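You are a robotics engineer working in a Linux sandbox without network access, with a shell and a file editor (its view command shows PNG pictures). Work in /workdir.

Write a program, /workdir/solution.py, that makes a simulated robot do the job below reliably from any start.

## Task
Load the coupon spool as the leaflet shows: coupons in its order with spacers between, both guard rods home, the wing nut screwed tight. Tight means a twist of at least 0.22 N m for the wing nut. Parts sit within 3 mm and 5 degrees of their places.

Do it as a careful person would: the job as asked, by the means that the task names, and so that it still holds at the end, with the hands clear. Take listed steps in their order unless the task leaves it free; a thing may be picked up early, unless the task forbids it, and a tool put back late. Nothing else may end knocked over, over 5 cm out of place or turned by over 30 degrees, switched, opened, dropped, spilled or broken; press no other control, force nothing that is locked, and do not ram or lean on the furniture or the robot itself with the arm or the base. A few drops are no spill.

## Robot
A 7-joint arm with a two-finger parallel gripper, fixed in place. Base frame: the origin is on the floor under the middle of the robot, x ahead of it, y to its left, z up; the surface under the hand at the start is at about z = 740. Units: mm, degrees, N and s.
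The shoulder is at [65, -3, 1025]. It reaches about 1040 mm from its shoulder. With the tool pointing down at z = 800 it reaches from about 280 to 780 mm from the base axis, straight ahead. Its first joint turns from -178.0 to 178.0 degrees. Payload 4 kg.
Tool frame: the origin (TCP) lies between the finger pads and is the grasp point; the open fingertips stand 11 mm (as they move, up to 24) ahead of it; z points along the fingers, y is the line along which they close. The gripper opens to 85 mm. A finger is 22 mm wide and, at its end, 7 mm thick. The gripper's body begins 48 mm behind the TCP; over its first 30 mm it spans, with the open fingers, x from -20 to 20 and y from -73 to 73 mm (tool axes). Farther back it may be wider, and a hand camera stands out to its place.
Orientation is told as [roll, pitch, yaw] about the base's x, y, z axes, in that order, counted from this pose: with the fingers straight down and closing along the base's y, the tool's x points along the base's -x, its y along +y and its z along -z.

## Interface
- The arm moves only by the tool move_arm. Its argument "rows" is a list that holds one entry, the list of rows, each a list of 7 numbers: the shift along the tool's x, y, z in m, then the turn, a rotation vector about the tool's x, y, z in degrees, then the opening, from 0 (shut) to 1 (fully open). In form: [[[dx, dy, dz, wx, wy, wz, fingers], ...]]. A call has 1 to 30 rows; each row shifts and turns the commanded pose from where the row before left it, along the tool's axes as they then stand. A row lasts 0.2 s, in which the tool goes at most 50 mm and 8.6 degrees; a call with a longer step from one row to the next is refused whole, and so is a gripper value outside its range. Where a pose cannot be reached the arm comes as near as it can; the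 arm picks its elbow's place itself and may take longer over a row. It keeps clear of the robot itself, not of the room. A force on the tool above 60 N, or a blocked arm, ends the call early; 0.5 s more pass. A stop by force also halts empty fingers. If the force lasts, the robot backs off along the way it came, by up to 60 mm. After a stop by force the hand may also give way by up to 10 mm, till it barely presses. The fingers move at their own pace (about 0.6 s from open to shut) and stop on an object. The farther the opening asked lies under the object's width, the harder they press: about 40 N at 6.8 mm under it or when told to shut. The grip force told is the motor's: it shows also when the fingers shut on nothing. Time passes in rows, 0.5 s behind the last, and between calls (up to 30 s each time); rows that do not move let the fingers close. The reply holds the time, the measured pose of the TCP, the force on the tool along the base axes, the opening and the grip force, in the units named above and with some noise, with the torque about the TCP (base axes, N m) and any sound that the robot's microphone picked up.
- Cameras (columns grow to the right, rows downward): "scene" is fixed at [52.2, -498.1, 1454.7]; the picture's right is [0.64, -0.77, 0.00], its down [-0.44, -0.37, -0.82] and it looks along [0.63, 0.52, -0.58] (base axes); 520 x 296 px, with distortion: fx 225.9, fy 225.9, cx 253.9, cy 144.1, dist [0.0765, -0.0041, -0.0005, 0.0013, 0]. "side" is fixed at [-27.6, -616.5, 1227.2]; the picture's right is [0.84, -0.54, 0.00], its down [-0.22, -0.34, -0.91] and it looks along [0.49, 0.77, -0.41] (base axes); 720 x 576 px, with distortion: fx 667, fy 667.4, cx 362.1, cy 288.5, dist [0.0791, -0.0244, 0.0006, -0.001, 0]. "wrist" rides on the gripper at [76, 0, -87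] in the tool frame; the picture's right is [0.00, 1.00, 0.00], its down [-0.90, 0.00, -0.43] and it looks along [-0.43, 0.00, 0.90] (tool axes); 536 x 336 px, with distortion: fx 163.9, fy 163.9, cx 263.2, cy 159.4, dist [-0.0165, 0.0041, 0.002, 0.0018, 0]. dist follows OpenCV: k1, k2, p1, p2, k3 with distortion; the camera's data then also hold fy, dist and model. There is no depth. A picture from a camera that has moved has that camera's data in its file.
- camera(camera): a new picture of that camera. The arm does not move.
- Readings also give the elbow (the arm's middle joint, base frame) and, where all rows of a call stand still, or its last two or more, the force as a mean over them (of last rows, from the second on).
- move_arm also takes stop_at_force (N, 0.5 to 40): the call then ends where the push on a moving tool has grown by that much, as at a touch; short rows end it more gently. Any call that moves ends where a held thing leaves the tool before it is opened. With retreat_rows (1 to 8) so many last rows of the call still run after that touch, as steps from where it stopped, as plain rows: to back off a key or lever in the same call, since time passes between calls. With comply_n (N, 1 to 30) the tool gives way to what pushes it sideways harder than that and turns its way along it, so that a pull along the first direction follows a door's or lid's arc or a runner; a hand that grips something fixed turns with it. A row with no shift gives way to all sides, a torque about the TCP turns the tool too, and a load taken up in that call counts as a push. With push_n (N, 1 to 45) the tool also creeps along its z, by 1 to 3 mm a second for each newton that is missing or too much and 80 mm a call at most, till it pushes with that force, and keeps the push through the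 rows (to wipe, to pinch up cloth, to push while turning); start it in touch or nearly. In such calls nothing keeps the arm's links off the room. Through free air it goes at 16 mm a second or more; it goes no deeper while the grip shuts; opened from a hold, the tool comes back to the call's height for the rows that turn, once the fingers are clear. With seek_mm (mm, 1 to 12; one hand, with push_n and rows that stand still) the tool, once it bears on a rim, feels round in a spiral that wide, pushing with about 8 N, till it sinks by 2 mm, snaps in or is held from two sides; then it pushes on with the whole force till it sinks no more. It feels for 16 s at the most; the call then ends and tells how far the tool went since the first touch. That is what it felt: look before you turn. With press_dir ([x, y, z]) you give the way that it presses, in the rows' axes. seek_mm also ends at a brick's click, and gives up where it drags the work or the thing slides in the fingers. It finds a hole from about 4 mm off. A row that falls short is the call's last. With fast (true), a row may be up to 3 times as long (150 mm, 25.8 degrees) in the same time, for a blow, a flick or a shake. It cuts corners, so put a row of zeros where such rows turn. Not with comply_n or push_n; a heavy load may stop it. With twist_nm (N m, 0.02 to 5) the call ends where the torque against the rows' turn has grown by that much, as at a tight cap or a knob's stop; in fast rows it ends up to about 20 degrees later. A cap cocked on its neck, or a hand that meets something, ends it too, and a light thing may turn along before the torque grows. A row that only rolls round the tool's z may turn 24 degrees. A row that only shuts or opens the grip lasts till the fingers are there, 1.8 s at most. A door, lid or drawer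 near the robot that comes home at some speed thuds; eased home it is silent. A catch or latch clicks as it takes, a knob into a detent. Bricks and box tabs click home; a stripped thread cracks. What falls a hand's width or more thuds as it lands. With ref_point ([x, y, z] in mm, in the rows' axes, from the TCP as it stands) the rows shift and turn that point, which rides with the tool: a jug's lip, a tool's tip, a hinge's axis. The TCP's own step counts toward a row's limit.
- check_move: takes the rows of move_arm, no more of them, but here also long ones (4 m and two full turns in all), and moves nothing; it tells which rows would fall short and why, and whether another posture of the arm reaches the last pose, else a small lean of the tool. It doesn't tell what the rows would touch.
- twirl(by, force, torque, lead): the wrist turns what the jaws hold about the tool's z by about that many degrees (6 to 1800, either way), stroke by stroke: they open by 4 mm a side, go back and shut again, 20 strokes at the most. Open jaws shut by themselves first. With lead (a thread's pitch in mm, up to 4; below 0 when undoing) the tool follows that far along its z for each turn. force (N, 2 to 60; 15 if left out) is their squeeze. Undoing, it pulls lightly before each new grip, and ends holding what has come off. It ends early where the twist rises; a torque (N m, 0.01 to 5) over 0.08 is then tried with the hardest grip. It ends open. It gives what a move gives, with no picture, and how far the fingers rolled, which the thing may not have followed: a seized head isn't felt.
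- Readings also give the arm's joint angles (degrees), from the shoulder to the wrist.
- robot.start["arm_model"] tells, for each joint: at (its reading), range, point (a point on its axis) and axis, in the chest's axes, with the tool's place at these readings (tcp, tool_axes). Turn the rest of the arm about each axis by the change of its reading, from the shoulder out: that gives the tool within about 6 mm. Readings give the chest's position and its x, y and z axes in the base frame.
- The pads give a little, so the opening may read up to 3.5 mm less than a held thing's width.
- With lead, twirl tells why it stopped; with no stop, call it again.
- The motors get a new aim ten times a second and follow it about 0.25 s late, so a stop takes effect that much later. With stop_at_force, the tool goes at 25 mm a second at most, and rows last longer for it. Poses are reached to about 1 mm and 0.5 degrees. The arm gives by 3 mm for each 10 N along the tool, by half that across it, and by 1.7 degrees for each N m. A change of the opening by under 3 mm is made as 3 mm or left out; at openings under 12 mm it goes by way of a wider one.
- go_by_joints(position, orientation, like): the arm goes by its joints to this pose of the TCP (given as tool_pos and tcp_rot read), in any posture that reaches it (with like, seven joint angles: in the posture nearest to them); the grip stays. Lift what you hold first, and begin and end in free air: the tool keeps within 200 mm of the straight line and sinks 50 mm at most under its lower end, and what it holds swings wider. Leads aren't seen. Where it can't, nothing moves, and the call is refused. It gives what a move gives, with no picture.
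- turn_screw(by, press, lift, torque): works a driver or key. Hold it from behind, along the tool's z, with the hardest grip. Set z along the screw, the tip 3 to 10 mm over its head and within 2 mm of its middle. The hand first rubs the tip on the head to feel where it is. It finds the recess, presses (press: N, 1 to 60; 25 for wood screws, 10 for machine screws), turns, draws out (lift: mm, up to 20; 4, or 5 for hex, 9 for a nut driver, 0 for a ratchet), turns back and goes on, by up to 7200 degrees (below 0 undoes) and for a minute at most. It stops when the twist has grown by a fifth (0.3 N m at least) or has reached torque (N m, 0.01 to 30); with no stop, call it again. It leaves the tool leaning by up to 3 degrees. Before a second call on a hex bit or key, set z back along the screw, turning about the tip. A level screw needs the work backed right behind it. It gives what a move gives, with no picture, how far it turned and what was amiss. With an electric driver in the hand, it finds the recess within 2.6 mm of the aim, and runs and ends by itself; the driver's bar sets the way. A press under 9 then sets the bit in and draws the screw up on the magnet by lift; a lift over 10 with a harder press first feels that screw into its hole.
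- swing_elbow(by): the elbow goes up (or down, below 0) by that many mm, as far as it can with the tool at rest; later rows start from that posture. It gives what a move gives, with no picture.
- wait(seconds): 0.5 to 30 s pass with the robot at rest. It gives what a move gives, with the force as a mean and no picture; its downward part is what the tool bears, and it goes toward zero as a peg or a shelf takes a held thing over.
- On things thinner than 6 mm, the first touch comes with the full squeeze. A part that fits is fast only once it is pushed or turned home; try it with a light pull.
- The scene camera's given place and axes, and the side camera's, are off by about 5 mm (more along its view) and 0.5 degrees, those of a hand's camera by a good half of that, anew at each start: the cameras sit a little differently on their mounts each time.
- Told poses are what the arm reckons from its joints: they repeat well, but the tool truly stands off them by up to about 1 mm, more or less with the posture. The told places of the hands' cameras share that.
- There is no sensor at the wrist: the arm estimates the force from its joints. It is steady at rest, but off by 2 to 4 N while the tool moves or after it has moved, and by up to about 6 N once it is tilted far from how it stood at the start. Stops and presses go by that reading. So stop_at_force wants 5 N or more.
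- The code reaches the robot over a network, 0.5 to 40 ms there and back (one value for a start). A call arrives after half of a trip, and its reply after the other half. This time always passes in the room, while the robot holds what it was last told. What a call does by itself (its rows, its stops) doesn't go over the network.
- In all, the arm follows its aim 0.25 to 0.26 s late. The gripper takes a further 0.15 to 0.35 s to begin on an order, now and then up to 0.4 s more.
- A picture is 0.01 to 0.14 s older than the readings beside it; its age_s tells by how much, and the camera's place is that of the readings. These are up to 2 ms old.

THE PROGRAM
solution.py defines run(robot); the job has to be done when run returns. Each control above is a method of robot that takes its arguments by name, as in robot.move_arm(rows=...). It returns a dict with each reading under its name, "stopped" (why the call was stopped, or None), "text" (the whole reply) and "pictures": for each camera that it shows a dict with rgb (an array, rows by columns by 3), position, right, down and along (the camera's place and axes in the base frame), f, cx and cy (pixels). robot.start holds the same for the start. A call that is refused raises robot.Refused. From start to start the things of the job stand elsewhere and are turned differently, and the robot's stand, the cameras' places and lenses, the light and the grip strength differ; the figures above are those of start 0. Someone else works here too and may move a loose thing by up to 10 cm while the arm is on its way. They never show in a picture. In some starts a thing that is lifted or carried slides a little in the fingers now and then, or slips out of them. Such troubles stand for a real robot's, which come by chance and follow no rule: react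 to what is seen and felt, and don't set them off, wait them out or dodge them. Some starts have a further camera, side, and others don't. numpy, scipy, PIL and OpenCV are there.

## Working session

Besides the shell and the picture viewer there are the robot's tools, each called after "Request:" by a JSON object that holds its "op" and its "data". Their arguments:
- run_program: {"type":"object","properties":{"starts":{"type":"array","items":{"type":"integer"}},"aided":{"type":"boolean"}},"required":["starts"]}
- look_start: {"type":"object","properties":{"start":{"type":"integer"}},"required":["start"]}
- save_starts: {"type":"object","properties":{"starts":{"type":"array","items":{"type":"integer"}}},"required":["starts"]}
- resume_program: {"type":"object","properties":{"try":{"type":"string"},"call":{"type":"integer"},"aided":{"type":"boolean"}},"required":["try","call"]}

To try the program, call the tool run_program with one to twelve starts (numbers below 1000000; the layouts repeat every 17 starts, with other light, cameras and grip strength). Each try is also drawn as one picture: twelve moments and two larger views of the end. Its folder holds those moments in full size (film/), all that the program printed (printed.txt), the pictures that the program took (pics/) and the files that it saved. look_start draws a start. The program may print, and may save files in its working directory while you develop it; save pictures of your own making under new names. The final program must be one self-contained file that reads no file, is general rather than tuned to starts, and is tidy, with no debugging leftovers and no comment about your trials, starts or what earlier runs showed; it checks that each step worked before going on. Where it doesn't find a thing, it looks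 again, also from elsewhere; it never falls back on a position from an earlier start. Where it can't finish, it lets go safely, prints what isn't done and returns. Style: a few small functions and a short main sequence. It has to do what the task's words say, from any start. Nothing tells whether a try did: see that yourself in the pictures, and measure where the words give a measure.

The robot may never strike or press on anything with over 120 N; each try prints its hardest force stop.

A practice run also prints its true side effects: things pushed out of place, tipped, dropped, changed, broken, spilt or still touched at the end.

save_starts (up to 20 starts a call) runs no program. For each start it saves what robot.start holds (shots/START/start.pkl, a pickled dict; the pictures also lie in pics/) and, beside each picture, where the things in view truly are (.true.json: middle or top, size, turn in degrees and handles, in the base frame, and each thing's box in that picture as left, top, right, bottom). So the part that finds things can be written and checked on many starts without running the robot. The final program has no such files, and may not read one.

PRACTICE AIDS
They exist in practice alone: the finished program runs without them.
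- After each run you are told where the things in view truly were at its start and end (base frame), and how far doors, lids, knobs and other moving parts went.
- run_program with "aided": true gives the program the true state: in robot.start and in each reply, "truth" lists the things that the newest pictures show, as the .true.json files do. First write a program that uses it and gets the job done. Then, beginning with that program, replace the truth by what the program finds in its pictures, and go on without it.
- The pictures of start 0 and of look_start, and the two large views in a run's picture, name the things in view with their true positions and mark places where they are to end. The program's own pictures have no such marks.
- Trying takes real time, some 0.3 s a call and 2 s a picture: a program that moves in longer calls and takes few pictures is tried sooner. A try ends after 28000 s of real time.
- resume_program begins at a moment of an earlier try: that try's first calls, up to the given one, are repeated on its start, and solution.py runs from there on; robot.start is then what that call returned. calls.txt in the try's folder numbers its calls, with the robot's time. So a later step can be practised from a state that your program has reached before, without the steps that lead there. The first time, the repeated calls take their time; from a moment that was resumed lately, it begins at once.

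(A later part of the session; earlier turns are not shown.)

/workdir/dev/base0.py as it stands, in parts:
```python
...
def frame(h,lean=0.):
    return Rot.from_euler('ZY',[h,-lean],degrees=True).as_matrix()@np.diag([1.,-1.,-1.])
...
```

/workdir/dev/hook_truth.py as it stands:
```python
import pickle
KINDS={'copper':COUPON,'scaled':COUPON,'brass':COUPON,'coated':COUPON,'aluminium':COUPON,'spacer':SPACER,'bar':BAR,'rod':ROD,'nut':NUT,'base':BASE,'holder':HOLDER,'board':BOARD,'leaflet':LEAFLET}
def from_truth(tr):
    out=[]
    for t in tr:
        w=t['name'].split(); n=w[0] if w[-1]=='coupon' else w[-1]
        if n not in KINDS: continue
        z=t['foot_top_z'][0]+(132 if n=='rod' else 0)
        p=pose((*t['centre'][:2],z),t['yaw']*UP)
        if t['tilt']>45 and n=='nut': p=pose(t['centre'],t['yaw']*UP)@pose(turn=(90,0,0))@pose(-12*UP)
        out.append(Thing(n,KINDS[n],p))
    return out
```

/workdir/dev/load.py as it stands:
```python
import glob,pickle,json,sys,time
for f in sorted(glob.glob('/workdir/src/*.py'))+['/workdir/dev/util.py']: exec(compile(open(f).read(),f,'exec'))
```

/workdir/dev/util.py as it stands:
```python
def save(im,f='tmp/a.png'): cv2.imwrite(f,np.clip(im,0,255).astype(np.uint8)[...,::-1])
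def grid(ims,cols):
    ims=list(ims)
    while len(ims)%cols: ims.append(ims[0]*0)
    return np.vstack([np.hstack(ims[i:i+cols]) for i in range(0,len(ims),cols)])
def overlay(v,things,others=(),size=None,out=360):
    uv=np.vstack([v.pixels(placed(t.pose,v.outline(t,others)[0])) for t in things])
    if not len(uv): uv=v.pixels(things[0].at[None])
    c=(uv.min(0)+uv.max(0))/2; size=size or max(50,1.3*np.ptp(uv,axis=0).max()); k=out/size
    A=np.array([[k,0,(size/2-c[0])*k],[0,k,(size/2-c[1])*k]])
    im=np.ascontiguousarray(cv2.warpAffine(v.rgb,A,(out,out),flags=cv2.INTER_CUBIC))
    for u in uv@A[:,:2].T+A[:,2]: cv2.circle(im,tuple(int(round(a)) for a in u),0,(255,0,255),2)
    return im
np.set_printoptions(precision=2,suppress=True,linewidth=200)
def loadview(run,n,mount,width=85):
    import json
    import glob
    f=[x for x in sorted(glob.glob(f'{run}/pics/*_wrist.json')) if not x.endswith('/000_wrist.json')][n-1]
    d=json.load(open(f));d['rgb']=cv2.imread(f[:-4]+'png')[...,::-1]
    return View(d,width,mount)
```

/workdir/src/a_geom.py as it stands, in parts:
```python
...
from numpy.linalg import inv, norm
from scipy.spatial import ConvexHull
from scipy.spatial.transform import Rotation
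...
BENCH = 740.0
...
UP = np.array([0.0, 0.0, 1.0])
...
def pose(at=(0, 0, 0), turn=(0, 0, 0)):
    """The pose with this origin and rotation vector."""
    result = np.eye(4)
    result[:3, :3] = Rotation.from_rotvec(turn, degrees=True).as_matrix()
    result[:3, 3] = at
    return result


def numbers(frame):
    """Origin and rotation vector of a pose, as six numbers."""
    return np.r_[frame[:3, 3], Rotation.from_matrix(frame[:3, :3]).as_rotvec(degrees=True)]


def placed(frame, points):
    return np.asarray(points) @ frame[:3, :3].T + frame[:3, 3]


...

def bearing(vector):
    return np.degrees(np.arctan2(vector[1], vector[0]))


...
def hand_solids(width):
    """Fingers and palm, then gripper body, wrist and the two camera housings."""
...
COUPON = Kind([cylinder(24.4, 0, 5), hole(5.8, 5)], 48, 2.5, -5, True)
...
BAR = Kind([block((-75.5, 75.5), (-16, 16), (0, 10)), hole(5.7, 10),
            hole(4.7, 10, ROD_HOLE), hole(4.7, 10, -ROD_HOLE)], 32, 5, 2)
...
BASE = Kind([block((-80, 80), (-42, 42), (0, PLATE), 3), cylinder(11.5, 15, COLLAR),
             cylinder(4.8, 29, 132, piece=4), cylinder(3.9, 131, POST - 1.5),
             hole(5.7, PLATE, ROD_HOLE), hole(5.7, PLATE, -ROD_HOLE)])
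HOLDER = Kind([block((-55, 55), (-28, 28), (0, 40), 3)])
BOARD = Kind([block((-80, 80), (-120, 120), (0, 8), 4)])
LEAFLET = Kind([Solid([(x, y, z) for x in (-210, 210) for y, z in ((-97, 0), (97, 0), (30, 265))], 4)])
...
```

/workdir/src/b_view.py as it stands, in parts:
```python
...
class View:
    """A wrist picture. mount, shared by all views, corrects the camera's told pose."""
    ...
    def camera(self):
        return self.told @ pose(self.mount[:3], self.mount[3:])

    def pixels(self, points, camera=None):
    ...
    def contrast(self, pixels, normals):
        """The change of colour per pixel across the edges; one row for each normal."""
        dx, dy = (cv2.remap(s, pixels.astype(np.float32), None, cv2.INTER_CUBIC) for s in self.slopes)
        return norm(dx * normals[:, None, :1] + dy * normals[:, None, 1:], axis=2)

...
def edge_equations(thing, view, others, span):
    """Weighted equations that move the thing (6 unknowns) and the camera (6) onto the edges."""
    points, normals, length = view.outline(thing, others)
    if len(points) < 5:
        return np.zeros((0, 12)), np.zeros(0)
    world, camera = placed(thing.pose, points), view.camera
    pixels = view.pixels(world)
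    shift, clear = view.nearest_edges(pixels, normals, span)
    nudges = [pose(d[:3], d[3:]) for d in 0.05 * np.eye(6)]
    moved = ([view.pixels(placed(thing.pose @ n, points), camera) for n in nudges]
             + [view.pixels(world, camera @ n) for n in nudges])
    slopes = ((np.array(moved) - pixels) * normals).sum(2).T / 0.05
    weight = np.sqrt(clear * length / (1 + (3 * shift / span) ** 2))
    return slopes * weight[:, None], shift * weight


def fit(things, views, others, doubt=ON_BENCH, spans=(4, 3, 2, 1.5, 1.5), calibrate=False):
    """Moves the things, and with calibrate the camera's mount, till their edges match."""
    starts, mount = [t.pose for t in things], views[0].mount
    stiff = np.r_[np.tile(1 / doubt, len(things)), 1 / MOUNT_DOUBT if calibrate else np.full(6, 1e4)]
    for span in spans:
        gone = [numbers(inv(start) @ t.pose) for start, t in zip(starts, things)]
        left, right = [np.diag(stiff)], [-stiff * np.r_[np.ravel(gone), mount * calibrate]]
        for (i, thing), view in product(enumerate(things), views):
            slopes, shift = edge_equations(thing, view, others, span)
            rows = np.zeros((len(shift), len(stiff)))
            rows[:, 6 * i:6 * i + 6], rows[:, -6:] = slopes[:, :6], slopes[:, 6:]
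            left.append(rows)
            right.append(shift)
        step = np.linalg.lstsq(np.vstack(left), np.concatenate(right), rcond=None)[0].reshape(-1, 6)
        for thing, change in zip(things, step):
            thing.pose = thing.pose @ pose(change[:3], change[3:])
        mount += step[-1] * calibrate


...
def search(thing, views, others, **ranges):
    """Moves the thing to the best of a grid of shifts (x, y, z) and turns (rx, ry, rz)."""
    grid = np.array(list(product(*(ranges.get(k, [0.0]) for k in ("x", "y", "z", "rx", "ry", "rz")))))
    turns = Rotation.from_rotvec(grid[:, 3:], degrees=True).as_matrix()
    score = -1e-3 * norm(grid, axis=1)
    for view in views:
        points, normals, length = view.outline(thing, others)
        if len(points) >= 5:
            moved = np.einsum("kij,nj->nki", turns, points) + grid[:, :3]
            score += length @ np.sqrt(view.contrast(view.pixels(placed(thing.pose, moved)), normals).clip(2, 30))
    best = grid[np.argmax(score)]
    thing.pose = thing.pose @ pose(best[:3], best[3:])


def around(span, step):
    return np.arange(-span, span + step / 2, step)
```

View /workdir/tmp/a.png

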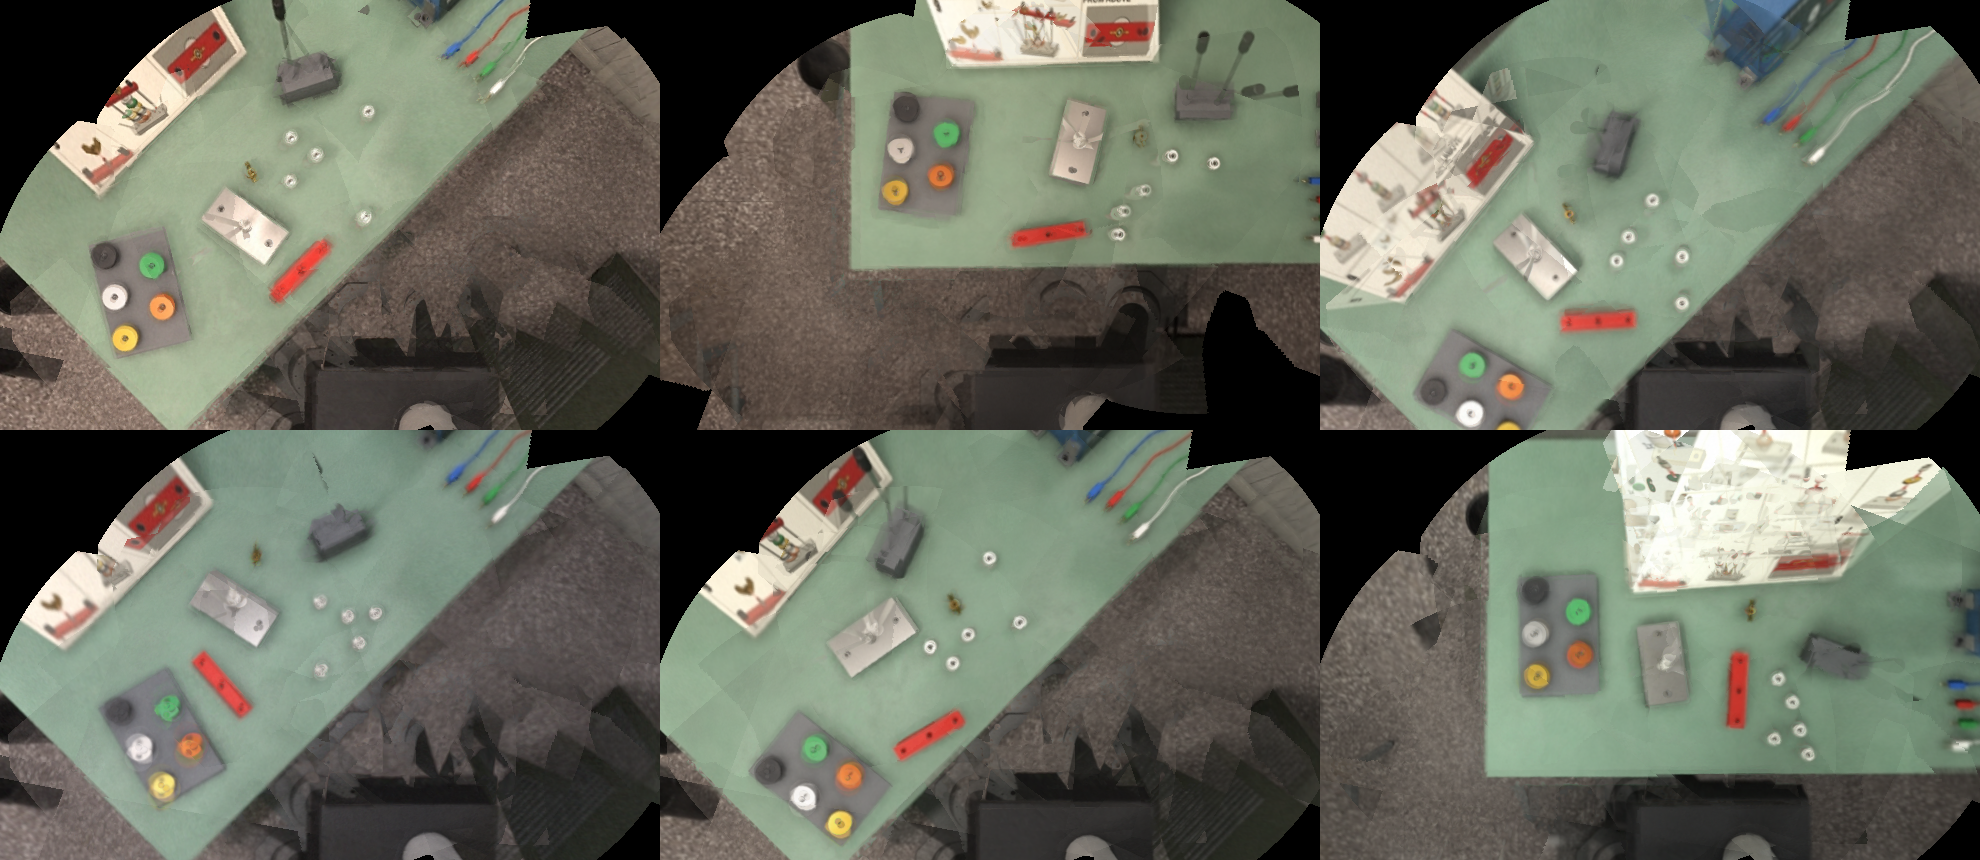

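```bash
cd /workdir && python3 - <<'E'
s=open('src/b_view.py').read()
s=s.replace('''    moved = ([view.pixels(placed(thing.pose @ n, points), camera) for n in nudges]
             + [view.pixels(world, camera @ n) for n in nudges])''','''    moved = ([view.pixels(placed(nudged(thing.pose, d), points), camera) for d in nudges]
             + [view.pixels(world, camera @ pose(d[:3], d[3:])) for d in nudges])''')
s=s.replace("    nudges = [pose(d[:3], d[3:]) for d in 0.05 * np.eye(6)]\n","    nudges = 0.05 * np.eye(6)\n")
s=s.replace("gone = [numbers(inv(start) @ t.pose) for start, t in zip(starts, things)]\n        left","left")
s=s.replace("    starts, mount = [t.pose for t in things], views[0].mount\n","    gone, mount = np.zeros((len(things), 6)), views[0].mount\n")
s=s.replace("np.r_[np.ravel(gone), mount * calibrate]","np.r_[gone.ravel(), mount * calibrate]")
s=s.replace('''            thing.pose = thing.pose @ pose(change[:3], change[3:])
''','''            thing.pose = nudged(thing.pose, change)
        gone += step[:-1]
''')
s=s.replace('''            moved = np.einsum("kij,nj->nki", turns, points) + grid[:, :3]
            score += length @ np.sqrt(view.contrast(view.pixels(placed(thing.pose, moved)), normals).clip(2, 30))
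    best = grid[np.argmax(score)]
    thing.pose = thing.pose @ pose(best[:3], best[3:])''','''            moved = np.einsum("kij,nj->nki", turns, points @ thing.pose[:3, :3].T) + grid[:, :3] + thing.at
            score += length @ np.sqrt(view.contrast(view.pixels(moved), normals).clip(2, 30))
    thing.pose = nudged(thing.pose, grid[np.argmax(score)])''')
open('src/b_view.py','w').write(s)
s=open('src/a_geom.py').read()
s=s.replace('''def bearing(''','''def nudged(frame, change):
    """The pose shifted along, and turned in place about, the room's axes by six numbers."""
    return pose(frame[:3, 3] + change[:3], change[3:]) @ pose(-frame[:3, 3]) @ frame


def bearing(''')
s=s.replace("from scipy.spatial import ConvexHull","from scipy.optimize import linear_sum_assignment\nfrom scipy.spatial import ConvexHull")
open('src/a_geom.py','w').write(s)
E
cat > src/d_map.py <<'E'

# ---------------------------------------------------------------- finding things on the bench

MAP_STEP = 2.0
MAP_CELLS = np.mgrid[-140:920:MAP_STEP, -480:900:MAP_STEP].transpose(1, 2, 0)
TO_TINTS = np.array([[1, 1, 1], [3, -3, 0], [1.5, 1.5, -3]], np.float32).T / 3     # light, red, yellow


def top_view(views, height):
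    """The median tints at this height, as seen from above, less the bench's own; 0 where unseen."""
    points, layers = np.dstack([MAP_CELLS, np.full(MAP_CELLS.shape[:2], height)]), []
    for view in views:
        tints, hand = np.log(view.rgb + 12) @ TO_TINTS, np.zeros(view.rgb.shape[:2], np.uint8)
        for solid in hand_solids(view.width)[:7]:
            cv2.fillConvexPoly(hand, cv2.convexHull(view.pixels(placed(view.tool, solid.points)).astype(np.int32)), 1)
        tints[cv2.dilate(hand, np.ones((9, 9))) > 0] = np.nan
        layer = cv2.remap(tints, view.pixels(points).astype(np.float32), None, cv2.INTER_LINEAR,
                          borderValue=[np.nan] * 3)
        rays = points - view.camera[:3, 3]
        layer[norm(rays[..., :2], axis=2) > -1.4 * rays[..., 2]] = np.nan
        layers.append(layer)
    layers = np.sort(layers, 0)
    count = np.isfinite(layers).sum(0, keepdims=True)
    tints = sum(np.take_along_axis(layers, k, 0)[0] for k in ((count - 1).clip(0) // 2, count // 2)) / 2
    seen = tints[count[0, ..., 0] > 0]
    bench = np.median(seen[seen[:, 1] < np.percentile(seen[:, 1], 30)], 0)
    return np.nan_to_num(tints - bench)


def best_rectangle(inside, bare, length, width):
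    """Pose on the bench and merit of the rectangle best filled by inside and rimmed by bare."""
    inside, bare, cells = inside[::2, ::2], bare[::2, ::2], MAP_CELLS[::2, ::2]
    offsets = around(4 * (np.hypot(length, width) // 8 + 5), 2 * MAP_STEP)
    matches = []
    for angle in range(0, 180, 4):
        c, s = np.cos(np.radians(angle)), np.sin(np.radians(angle))
        x, y = offsets[:, None], offsets[None]
        out = np.maximum(np.abs(c * x + s * y) - length / 2, np.abs(c * y - s * x) - width / 2)
        merit = sum(cv2.filter2D(image, -1, mask / mask.sum(), borderType=cv2.BORDER_CONSTANT)
                    for image, mask in ((inside, out < 0), (bare, (out > 3) & (out < 15)))) - 1
        cell = np.unravel_index(merit.argmax(), merit.shape)
        matches.append((merit[cell], angle, *cells[cell]))
    merit, angle, x, y = max(matches)
    return pose((x, y, BENCH), angle * UP), merit


def discs(tints, inner, outer, count):
    """The clearest round spots: place, merit, own tints and those around them."""
    smooth, angles = cv2.GaussianBlur(tints, (0, 0), 1), np.radians(np.arange(0, 360, 30))
    spot, rim = (np.array([np.roll(smooth, np.round(radius / MAP_STEP * np.array([np.cos(a), np.sin(a)])).astype(int),
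                                   (0, 1)) for a in angles]) for radius in (inner, outer))
    own = spot.mean(0)
    merit = np.sort(norm(own - rim, axis=3), 0)[1:4].mean(0) - norm(own - spot, axis=3).mean(0)
    peaks = np.argwhere(merit == cv2.dilate(merit, np.ones((int(outer), int(outer)))))
    peaks = sorted(map(tuple, peaks), key=lambda cell: -merit[cell])[:count]
    return [(MAP_CELLS[cell], merit[cell], own[cell], np.median(rim[:, cell[0], cell[1]], 0)) for cell in peaks]
E
cat > tmp/t.py <<'E'
exec(open('dev/load.py').read()); exec(open('dev/hook_truth.py').read())
ims=[]
for s in range(18,24):
    log,tr=pickle.load(open(f'runs/006_start{s}/log.pkl','rb')); T=from_truth(tr)
    m=np.zeros(6); V=[View(l['pic'],l['width'],m) for l in log if l['tag']=='survey']
    A=[View(l['pic'],l['width'],m) for l in log]
    use=[t for t in T if t.kind in(BASE,BAR,COUPON)]
    t0=time.time(); fit(use,A,T,calibrate=True); print(s,'mount',m,time.time()-t0)
    M=top_view(V,753); C=top_view(V,767)
    def at(M,p): i=((p[:2]-MAP_CELLS[0,0])/2).astype(int); return M[i[0],i[1]]
    for t in T:
        if t.kind in (BASE,BAR,HOLDER,BOARD,LEAFLET): print('  ',t.name,at(M,placed(t.pose,(30,0,0))))
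    for nm,D in (('big',discs(C,17,30,7)),('small',discs(M,7,17,12))):
        for p,me,own,rim in D:
            t=min(T,key=lambda t:norm(t.at[:2]-p)); d=norm(t.at[:2]-p)
            print('  ',nm,t.name if d<15 else '-',round(d),round(float(me),2),own,rim)
E
python3 tmp/t.py
```

```text
18 mount [ 1.68  1.1  -5.87 -0.24  0.01 -0.01] 1.3552639484405518
   base [ 0.26  0.16 -0.02]
   bar [-0.38  1.2   0.58]
   board [-0.18  0.16 -0.05]
   big brass 2 0.72 [0.1  0.26 0.75] [-0.19  0.17  0.03]
   big copper 2 0.64 [0.03 0.49 0.6 ] [-0.21  0.21  0.01]
   big aluminium 1 0.55 [ 0.42  0.12 -0.07] [-0.22  0.16 -0.04]
   big coated 1 0.54 [-0.18 -0.46  0.08] [-0.23  0.1  -0.04]
   big - 184 0.36 [-0.69  1.08  0.54] [-0.4   0.59  0.29]
   big - 48 0.36 [-0.21  0.75  0.35] [-0.05  0.04  0.02]
   big - 209 0.35 [-0.69  1.08  0.55] [-0.27  0.54  0.24]
   small - 155 0.67 [-1.22  0.05  0.03] [-0.17 -0.    0.  ]
   small - 303 0.45 [-0.7   0.79  0.37] [0.15 0.21 0.07]
   small - 327 0.35 [-0.28  0.35  0.33] [0.26 0.19 0.07]
   small - 209 0.35 [-0.54  0.54  0.5 ] [-0.71  1.08  0.57]
   small nut 7 0.33 [-0.57  0.24  0.56] [-0.13  0.04  0.04]
   small - 229 0.33 [-0.38  0.81  0.41] [-0.23  0.09  0.06]
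   small - 314 0.33 [-0.6   0.76  0.35] [0.24 0.19 0.04]
   small - 223 0.32 [-0.54  0.35  0.47] [0.3  0.2  0.06]
   small - 258 0.32 [-0.96 -0.03 -0.08] [-0.37 -0.   -0.01]
   small spacer 1 0.32 [ 0.32  0.1  -0.08] [-0.05  0.04  0.01]
   small spacer 1 0.31 [ 0.31  0.1  -0.07] [-0.05  0.02  0.  ]
   small spacer 1 0.31 [ 0.31  0.1  -0.07] [-0.04  0.04  0.  ]
19 mount [ 2.05 -0.54 -8.9  -0.39  0.14  0.1 ] 1.2766108512878418
   base [ 0.29  0.19 -0.01]
   bar [-0.34  1.25  0.59]
   holder [-0.2   0.15 -0.07]
   big copper 0 0.83 [-0.09  0.69  0.77] [-0.14  0.22  0.01]
   big brass 1 0.74 [0.06 0.35 0.8 ] [-0.15  0.19  0.03]
   big coated 2 0.56 [-0.04 -0.48  0.08] [-0.2   0.07 -0.03]
   big - 48 0.49 [-0.21  0.98  0.45] [0.02 0.07 0.03]
   big - 173 0.46 [-0.52  1.01  0.48] [0.04 0.3  0.1 ]
   big aluminium 1 0.46 [ 0.39  0.18 -0.03] [-0.19  0.16 -0.04]
   big - 48 0.38 [-0.28  0.97  0.46] [-0.11  0.18  0.09]
   small - 230 0.54 [-0.68  0.73  0.39] [-0.35  0.    0.  ]
   small - 263 0.49 [-0.33  0.64  0.3 ] [ 0.43  0.16 -0.02]
   small spacer 2 0.42 [ 0.41  0.13 -0.05] [-0.09  0.02  0.01]
   small - 292 0.37 [0.04 0.38 0.15] [ 0.48  0.15 -0.02]
   small spacer 1 0.34 [ 0.37  0.13 -0.04] [-0.05  0.05  0.01]
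   small - 278 0.33 [-0.19  0.55  0.23] [ 0.46  0.18 -0.02]
   small spacer 2 0.32 [ 0.37  0.13 -0.05] [-0.03  0.05  0.  ]
   small - 265 0.31 [ 0.27  0.13 -0.02] [-0.29  0.04  0.02]
   small - 217 0.3 [-0.45 -0.24 -0.66] [-0.35 -0.   -0.02]
   small spacer 1 0.3 [ 0.35  0.13 -0.05] [0.   0.05 0.  ]
   small spacer 0 0.3 [ 0.37  0.13 -0.05] [-0.01  0.04  0.  ]
   small - 174 0.27 [-0.06  0.56  0.22] [0.03 0.23 0.04]
20 mount [-1.24  1.31 -1.22 -0.13  0.12  0.01] 1.128781795501709
   base [ 0.43  0.17 -0.  ]
   bar [-0.24  1.2   0.55]
   holder [-0.29  0.15 -0.07]
   big copper 1 0.68 [0.05 0.61 0.7 ] [-0.14  0.27  0.05]
   big brass 1 0.66 [0.08 0.32 0.76] [-0.06  0.19  0.08]
   big aluminium 1 0.48 [ 0.57  0.14 -0.07] [-0.07  0.17 -0.04]
   big coated 1 0.45 [ 0.04 -0.33  0.08] [-0.13  0.11 -0.03]
   big - 192 0.41 [-0.46  0.85  0.37] [-0.03  0.21  0.05]
   big - 58 0.39 [-0.1   0.78  0.35] [0.02 0.06 0.01]
   big - 49 0.39 [-0.21  0.81  0.38] [-0.03  0.05  0.02]
   small - 285 0.34 [-0.82  0.17  0.  ] [-0.02  0.03  0.  ]
   small spacer 0 0.34 [ 0.41  0.15 -0.02] [ 0.05  0.06 -0.  ]
   small spacer 1 0.33 [ 0.46  0.15 -0.03] [ 0.1   0.06 -0.  ]
   small spacer 1 0.31 [ 0.46  0.15 -0.03] [ 0.12  0.07 -0.  ]
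   small spacer 1 0.3 [ 0.43  0.15 -0.03] [ 0.09  0.07 -0.  ]
   small spacer 1 0.29 [ 0.41  0.15 -0.01] [0.08 0.06 0.01]
   small - 395 0.27 [-0.13  0.08  0.11] [0.43 0.17 0.01]
   small - 251 0.27 [-0.75  0.18  0.01] [-0.26  0.2   0.01]
   small - 232 0.26 [-0.88  0.19 -0.02] [-1.    0.19 -0.02]
   small - 250 0.25 [-0.05  0.38  0.18] [0.29 0.21 0.04]
   small - 311 0.25 [-0.4   0.71  0.34] [-0.31  0.11  0.06]
   small - 194 0.23 [-0.42  0.7   0.28] [-0.13  0.21  0.05]
21 mount [ 2.79 -4.57  2.88  0.13 -0.17 -0.01] 1.3143229484558105
   base [ 0.28  0.17 -0.01]
   bar [-0.24  1.13  0.51]
   board [-0.16  0.15 -0.06]
   big copper 0 0.76 [-0.06  0.65  0.74] [-0.22  0.24  0.04]
   big brass 1 0.62 [0.29 0.23 0.57] [-0.15  0.17  0.07]
   big aluminium 1 0.55 [ 0.49  0.17 -0.02] [-0.1   0.15 -0.05]
   big coated 2 0.45 [-0.05 -0.41  0.07] [-0.19  0.06 -0.03]
   big - 46 0.37 [-0.11  0.8   0.35] [-0.02  0.06  0.02]
   big - 55 0.36 [-0.1   0.76  0.34] [0.   0.06 0.02]
   big - 182 0.35 [-0.63  1.06  0.49] [-0.13  0.21  0.08]
   small - 210 0.31 [-0.47  0.56  0.48] [-0.61  1.01  0.57]
   small spacer 1 0.3 [0.33 0.16 0.01] [0.02 0.06 0.  ]
   small spacer 1 0.3 [0.33 0.16 0.01] [-0.    0.06  0.  ]
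   small - 251 0.28 [-0.38  0.72  0.36] [-0.2   0.09  0.05]
   small spacer 0 0.28 [0.34 0.16 0.01] [0.03 0.06 0.  ]
   small - 327 0.28 [-0.29  0.54  0.25] [0.25 0.23 0.07]
   small spacer 0 0.27 [0.35 0.16 0.01] [0.04 0.07 0.  ]
   small - 247 0.27 [-0.16  0.32  0.31] [0.29 0.22 0.11]
   small spacer 0 0.26 [0.33 0.16 0.01] [0.06 0.06 0.  ]
   small nut 4 0.26 [-0.43  0.22  0.36] [-0.16  0.04  0.04]
   small - 233 0.25 [-0.67  0.76  0.33] [-0.61  1.11  0.52]
   small - 241 0.23 [-0.17  0.5   0.21] [0.13 0.32 0.13]
22 mount [-0.36 -1.62  6.57 -0.18 -0.07  0.19] 1.215108871459961
   base [ 0.15  0.17 -0.01]
   bar [-0.28  1.18  0.57]
   board [-0.17  0.16 -0.06]
   big copper 1 0.8 [-0.11  0.67  0.77] [-0.25  0.22  0.02]
   big brass 1 0.71 [0.17 0.29 0.74] [-0.17  0.17  0.04]
   big aluminium 1 0.56 [ 0.5   0.15 -0.06] [-0.16  0.16 -0.05]
   big - 155 0.51 [-0.61  0.92  0.41] [-0.19  0.22  0.07]
   big - 225 0.51 [-1.51  0.18 -0.01] [-0.36  0.1   0.01]
   big - 142 0.48 [-0.72  1.06  0.52] [-0.39  0.22  0.07]
   big coated 0 0.48 [-0.03 -0.36  0.08] [-0.2   0.1  -0.04]
   small - 239 0.5 [-0.69  0.76  0.34] [0.11 0.22 0.06]
   small - 149 0.43 [-0.94  0.27  0.05] [-0.7   0.71  0.4 ]
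   small spacer 1 0.35 [ 0.38  0.14 -0.04] [-0.    0.04 -0.  ]
   small spacer 1 0.34 [ 0.37  0.14 -0.03] [ 0.01  0.05 -0.  ]
   small - 158 0.34 [-0.54  0.55  0.47] [-0.71  0.98  0.55]
   small spacer 1 0.34 [ 0.38  0.14 -0.04] [ 0.01  0.04 -0.  ]
   small spacer 1 0.31 [ 0.35  0.14 -0.04] [-0.01  0.04 -0.  ]
   small - 185 0.31 [-0.9   0.21  0.03] [-0.22  0.18  0.05]
   small - 205 0.3 [-0.85  0.21  0.02] [-0.33  0.2   0.03]
   small - 270 0.29 [-0.38  0.75  0.37] [-0.25  0.09  0.04]
   small spacer 1 0.28 [ 0.34  0.14 -0.03] [ 0.01  0.04 -0.  ]
   small - 239 0.27 [-0.17  0.22  0.08] [-0.44  0.18  0.13]
23 mount [-0.01 -0.47 -0.03 -0.21  0.23  0.11] 1.4441797733306885
   base [ 0.03  0.19 -0.01]
   bar [-0.42  1.34  0.65]
   leaflet [0.51 0.18 0.01]
   big copper 0 0.88 [-0.25  0.73  0.78] [-0.16  0.23  0.  ]
   big brass 1 0.73 [0.01 0.35 0.79] [-0.15  0.19  0.04]
   big coated 1 0.5 [-0.03 -0.44  0.08] [-0.21  0.06 -0.03]
   big - 50 0.44 [-0.32  0.97  0.47] [-0.08  0.05  0.02]
   big aluminium 1 0.42 [ 0.34  0.19 -0.03] [-0.19  0.16 -0.05]
   big - 56 0.35 [-0.26  0.96  0.46] [-0.08  0.04  0.02]
   big - 204 0.31 [-0.84  0.19 -0.01] [-0.11  0.2   0.01]
   small - 166 0.37 [0.02 0.18 0.02] [ 0.52  0.17 -0.02]
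   small spacer 1 0.34 [ 0.31  0.17 -0.  ] [-0.05  0.06  0.01]
   small spacer 2 0.33 [ 0.37  0.16 -0.02] [0.   0.06 0.01]
   small spacer 1 0.33 [ 0.32  0.17 -0.01] [-0.06  0.06  0.01]
   small spacer 1 0.32 [ 0.34  0.17 -0.02] [-0.01  0.05  0.  ]
   small spacer 1 0.32 [ 0.31  0.17 -0.01] [-0.06  0.05  0.  ]
   small - 249 0.32 [-0.71  1.    0.5 ] [-0.44  0.2   0.1 ]
   small - 212 0.28 [-0.88  0.22  0.01] [-0.34  0.24  0.02]
   small - 224 0.22 [-0.77  0.15 -0.01] [-0.16  0.18 -0.  ]
   small - 167 0.21 [-1.04  0.18  0.02] [-0.36  0.21  0.02]
   small - 293 0.19 [ 0.32  0.15 -0.02] [-0.1   0.07 -0.  ]
   small - 106 0.18 [-0.17  0.52  0.22] [-0.01  0.21  0.07]
```

```bash
cd /workdir && ls -la . src dev runs | head -120
```

```text
.:
total 76
drwxr-xr-x 10 agent agent  4096 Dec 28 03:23 .
drwxr-xr-x 22 root  root   4096 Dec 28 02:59 ..
drwxr-xr-x  2 agent agent  4096 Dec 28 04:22 __pycache__
drwxr-xr-x  2 agent agent  4096 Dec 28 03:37 dev
drwxr-xr-x  2 agent agent  4096 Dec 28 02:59 pics
drwxr-xr-x 23 agent agent  4096 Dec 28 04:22 runs
drwxr-xr-x 19 agent agent  4096 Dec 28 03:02 shots
-rw-r--r--  1 agent agent 30394 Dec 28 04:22 solution.py
drwxr-xr-x  2 agent agent  4096 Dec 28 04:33 src
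drwxr-xr-x  3 agent agent  4096 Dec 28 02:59 start0
drwxr-xr-x  2 agent agent  4096 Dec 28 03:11 tmp

dev:
total 60
drwxr-xr-x  2 agent agent 4096 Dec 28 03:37 .
drwxr-xr-x 10 agent agent 4096 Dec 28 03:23 ..
-rw-r--r--  1 agent agent 2540 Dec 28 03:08 base0.py
-rwxr-xr-x  1 agent agent  207 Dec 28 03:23 build.sh
-rw-r--r--  1 agent agent 2239 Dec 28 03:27 hook_log.py
-rw-r--r--  1 agent agent  621 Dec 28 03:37 hook_truth.py
-rwxr-xr-x  1 agent agent   44 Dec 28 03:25 last.sh
-rw-r--r--  1 agent agent  146 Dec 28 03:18 load.py
-rw-r--r--  1 agent agent  479 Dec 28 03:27 main1.py
-rw-r--r--  1 agent agent  841 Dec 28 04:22 main2.py
-rw-r--r--  1 agent agent 1099 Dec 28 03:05 mont.py
-rw-r--r--  1 agent agent 1126 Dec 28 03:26 util.py
-rw-r--r--  1 agent agent 1227 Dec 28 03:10 v0.py
-rw-r--r--  1 agent agent 4500 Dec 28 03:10 v1.py

runs:
total 92
drwxr-xr-x 23 agent agent 4096 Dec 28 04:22 .
drwxr-xr-x 10 agent agent 4096 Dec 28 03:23 ..
drwxr-xr-x  3 agent agent 4096 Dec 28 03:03 002_start8
drwxr-xr-x  4 agent agent 4096 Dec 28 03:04 003_start0
drwxr-xr-x  4 agent agent 4096 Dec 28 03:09 004_start0
drwxr-xr-x  4 agent agent 4096 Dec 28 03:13 005_start0
drwxr-xr-x  4 agent agent 4096 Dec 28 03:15 006_start18
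drwxr-xr-x  4 agent agent 4096 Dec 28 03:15 006_start19
drwxr-xr-x  4 agent agent 4096 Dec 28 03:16 006_start20
drwxr-xr-x  4 agent agent 4096 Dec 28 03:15 006_start21
drwxr-xr-x  4 agent agent 4096 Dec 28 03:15 006_start22
drwxr-xr-x  4 agent agent 4096 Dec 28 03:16 006_start23
drwxr-xr-x  4 agent agent 4096 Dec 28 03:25 007_start0
drwxr-xr-x  4 agent agent 4096 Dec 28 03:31 008_start0
drwxr-xr-x  4 agent agent 4096 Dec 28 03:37 009_start0
drwxr-xr-x  4 agent agent 4096 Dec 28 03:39 010_start0
drwxr-xr-x  4 agent agent 4096 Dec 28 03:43 011_start0
drwxr-xr-x  4 agent agent 4096 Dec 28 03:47 012_start0
drwxr-xr-x  4 agent agent 4096 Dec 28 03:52 013_start0
drwxr-xr-x  4 agent agent 4096 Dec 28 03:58 014_start0
drwxr-xr-x  4 agent agent 4096 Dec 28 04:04 015_start0
drwxr-xr-x  4 agent agent 4096 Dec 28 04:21 016_start0
drwxr-xr-x  4 agent agent 4096 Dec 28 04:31 017_start0

src:
total 48
drwxr-xr-x  2 agent agent 4096 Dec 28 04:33 .
drwxr-xr-x 10 agent agent 4096 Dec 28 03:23 ..
-rw-r--r--  1 agent agent 7891 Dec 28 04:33 a_geom.py
-rw-r--r--  1 agent agent 7212 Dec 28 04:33 b_view.py
-rw-r--r--  1 agent agent 4562 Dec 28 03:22 c_arm.py
-rw-r--r--  1 agent agent 3287 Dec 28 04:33 d_map.py
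-rw-r--r--  1 agent agent 6577 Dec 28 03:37 e_cell.py
-rw-r--r--  1 agent agent 3472 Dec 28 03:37 f_steps.py
```

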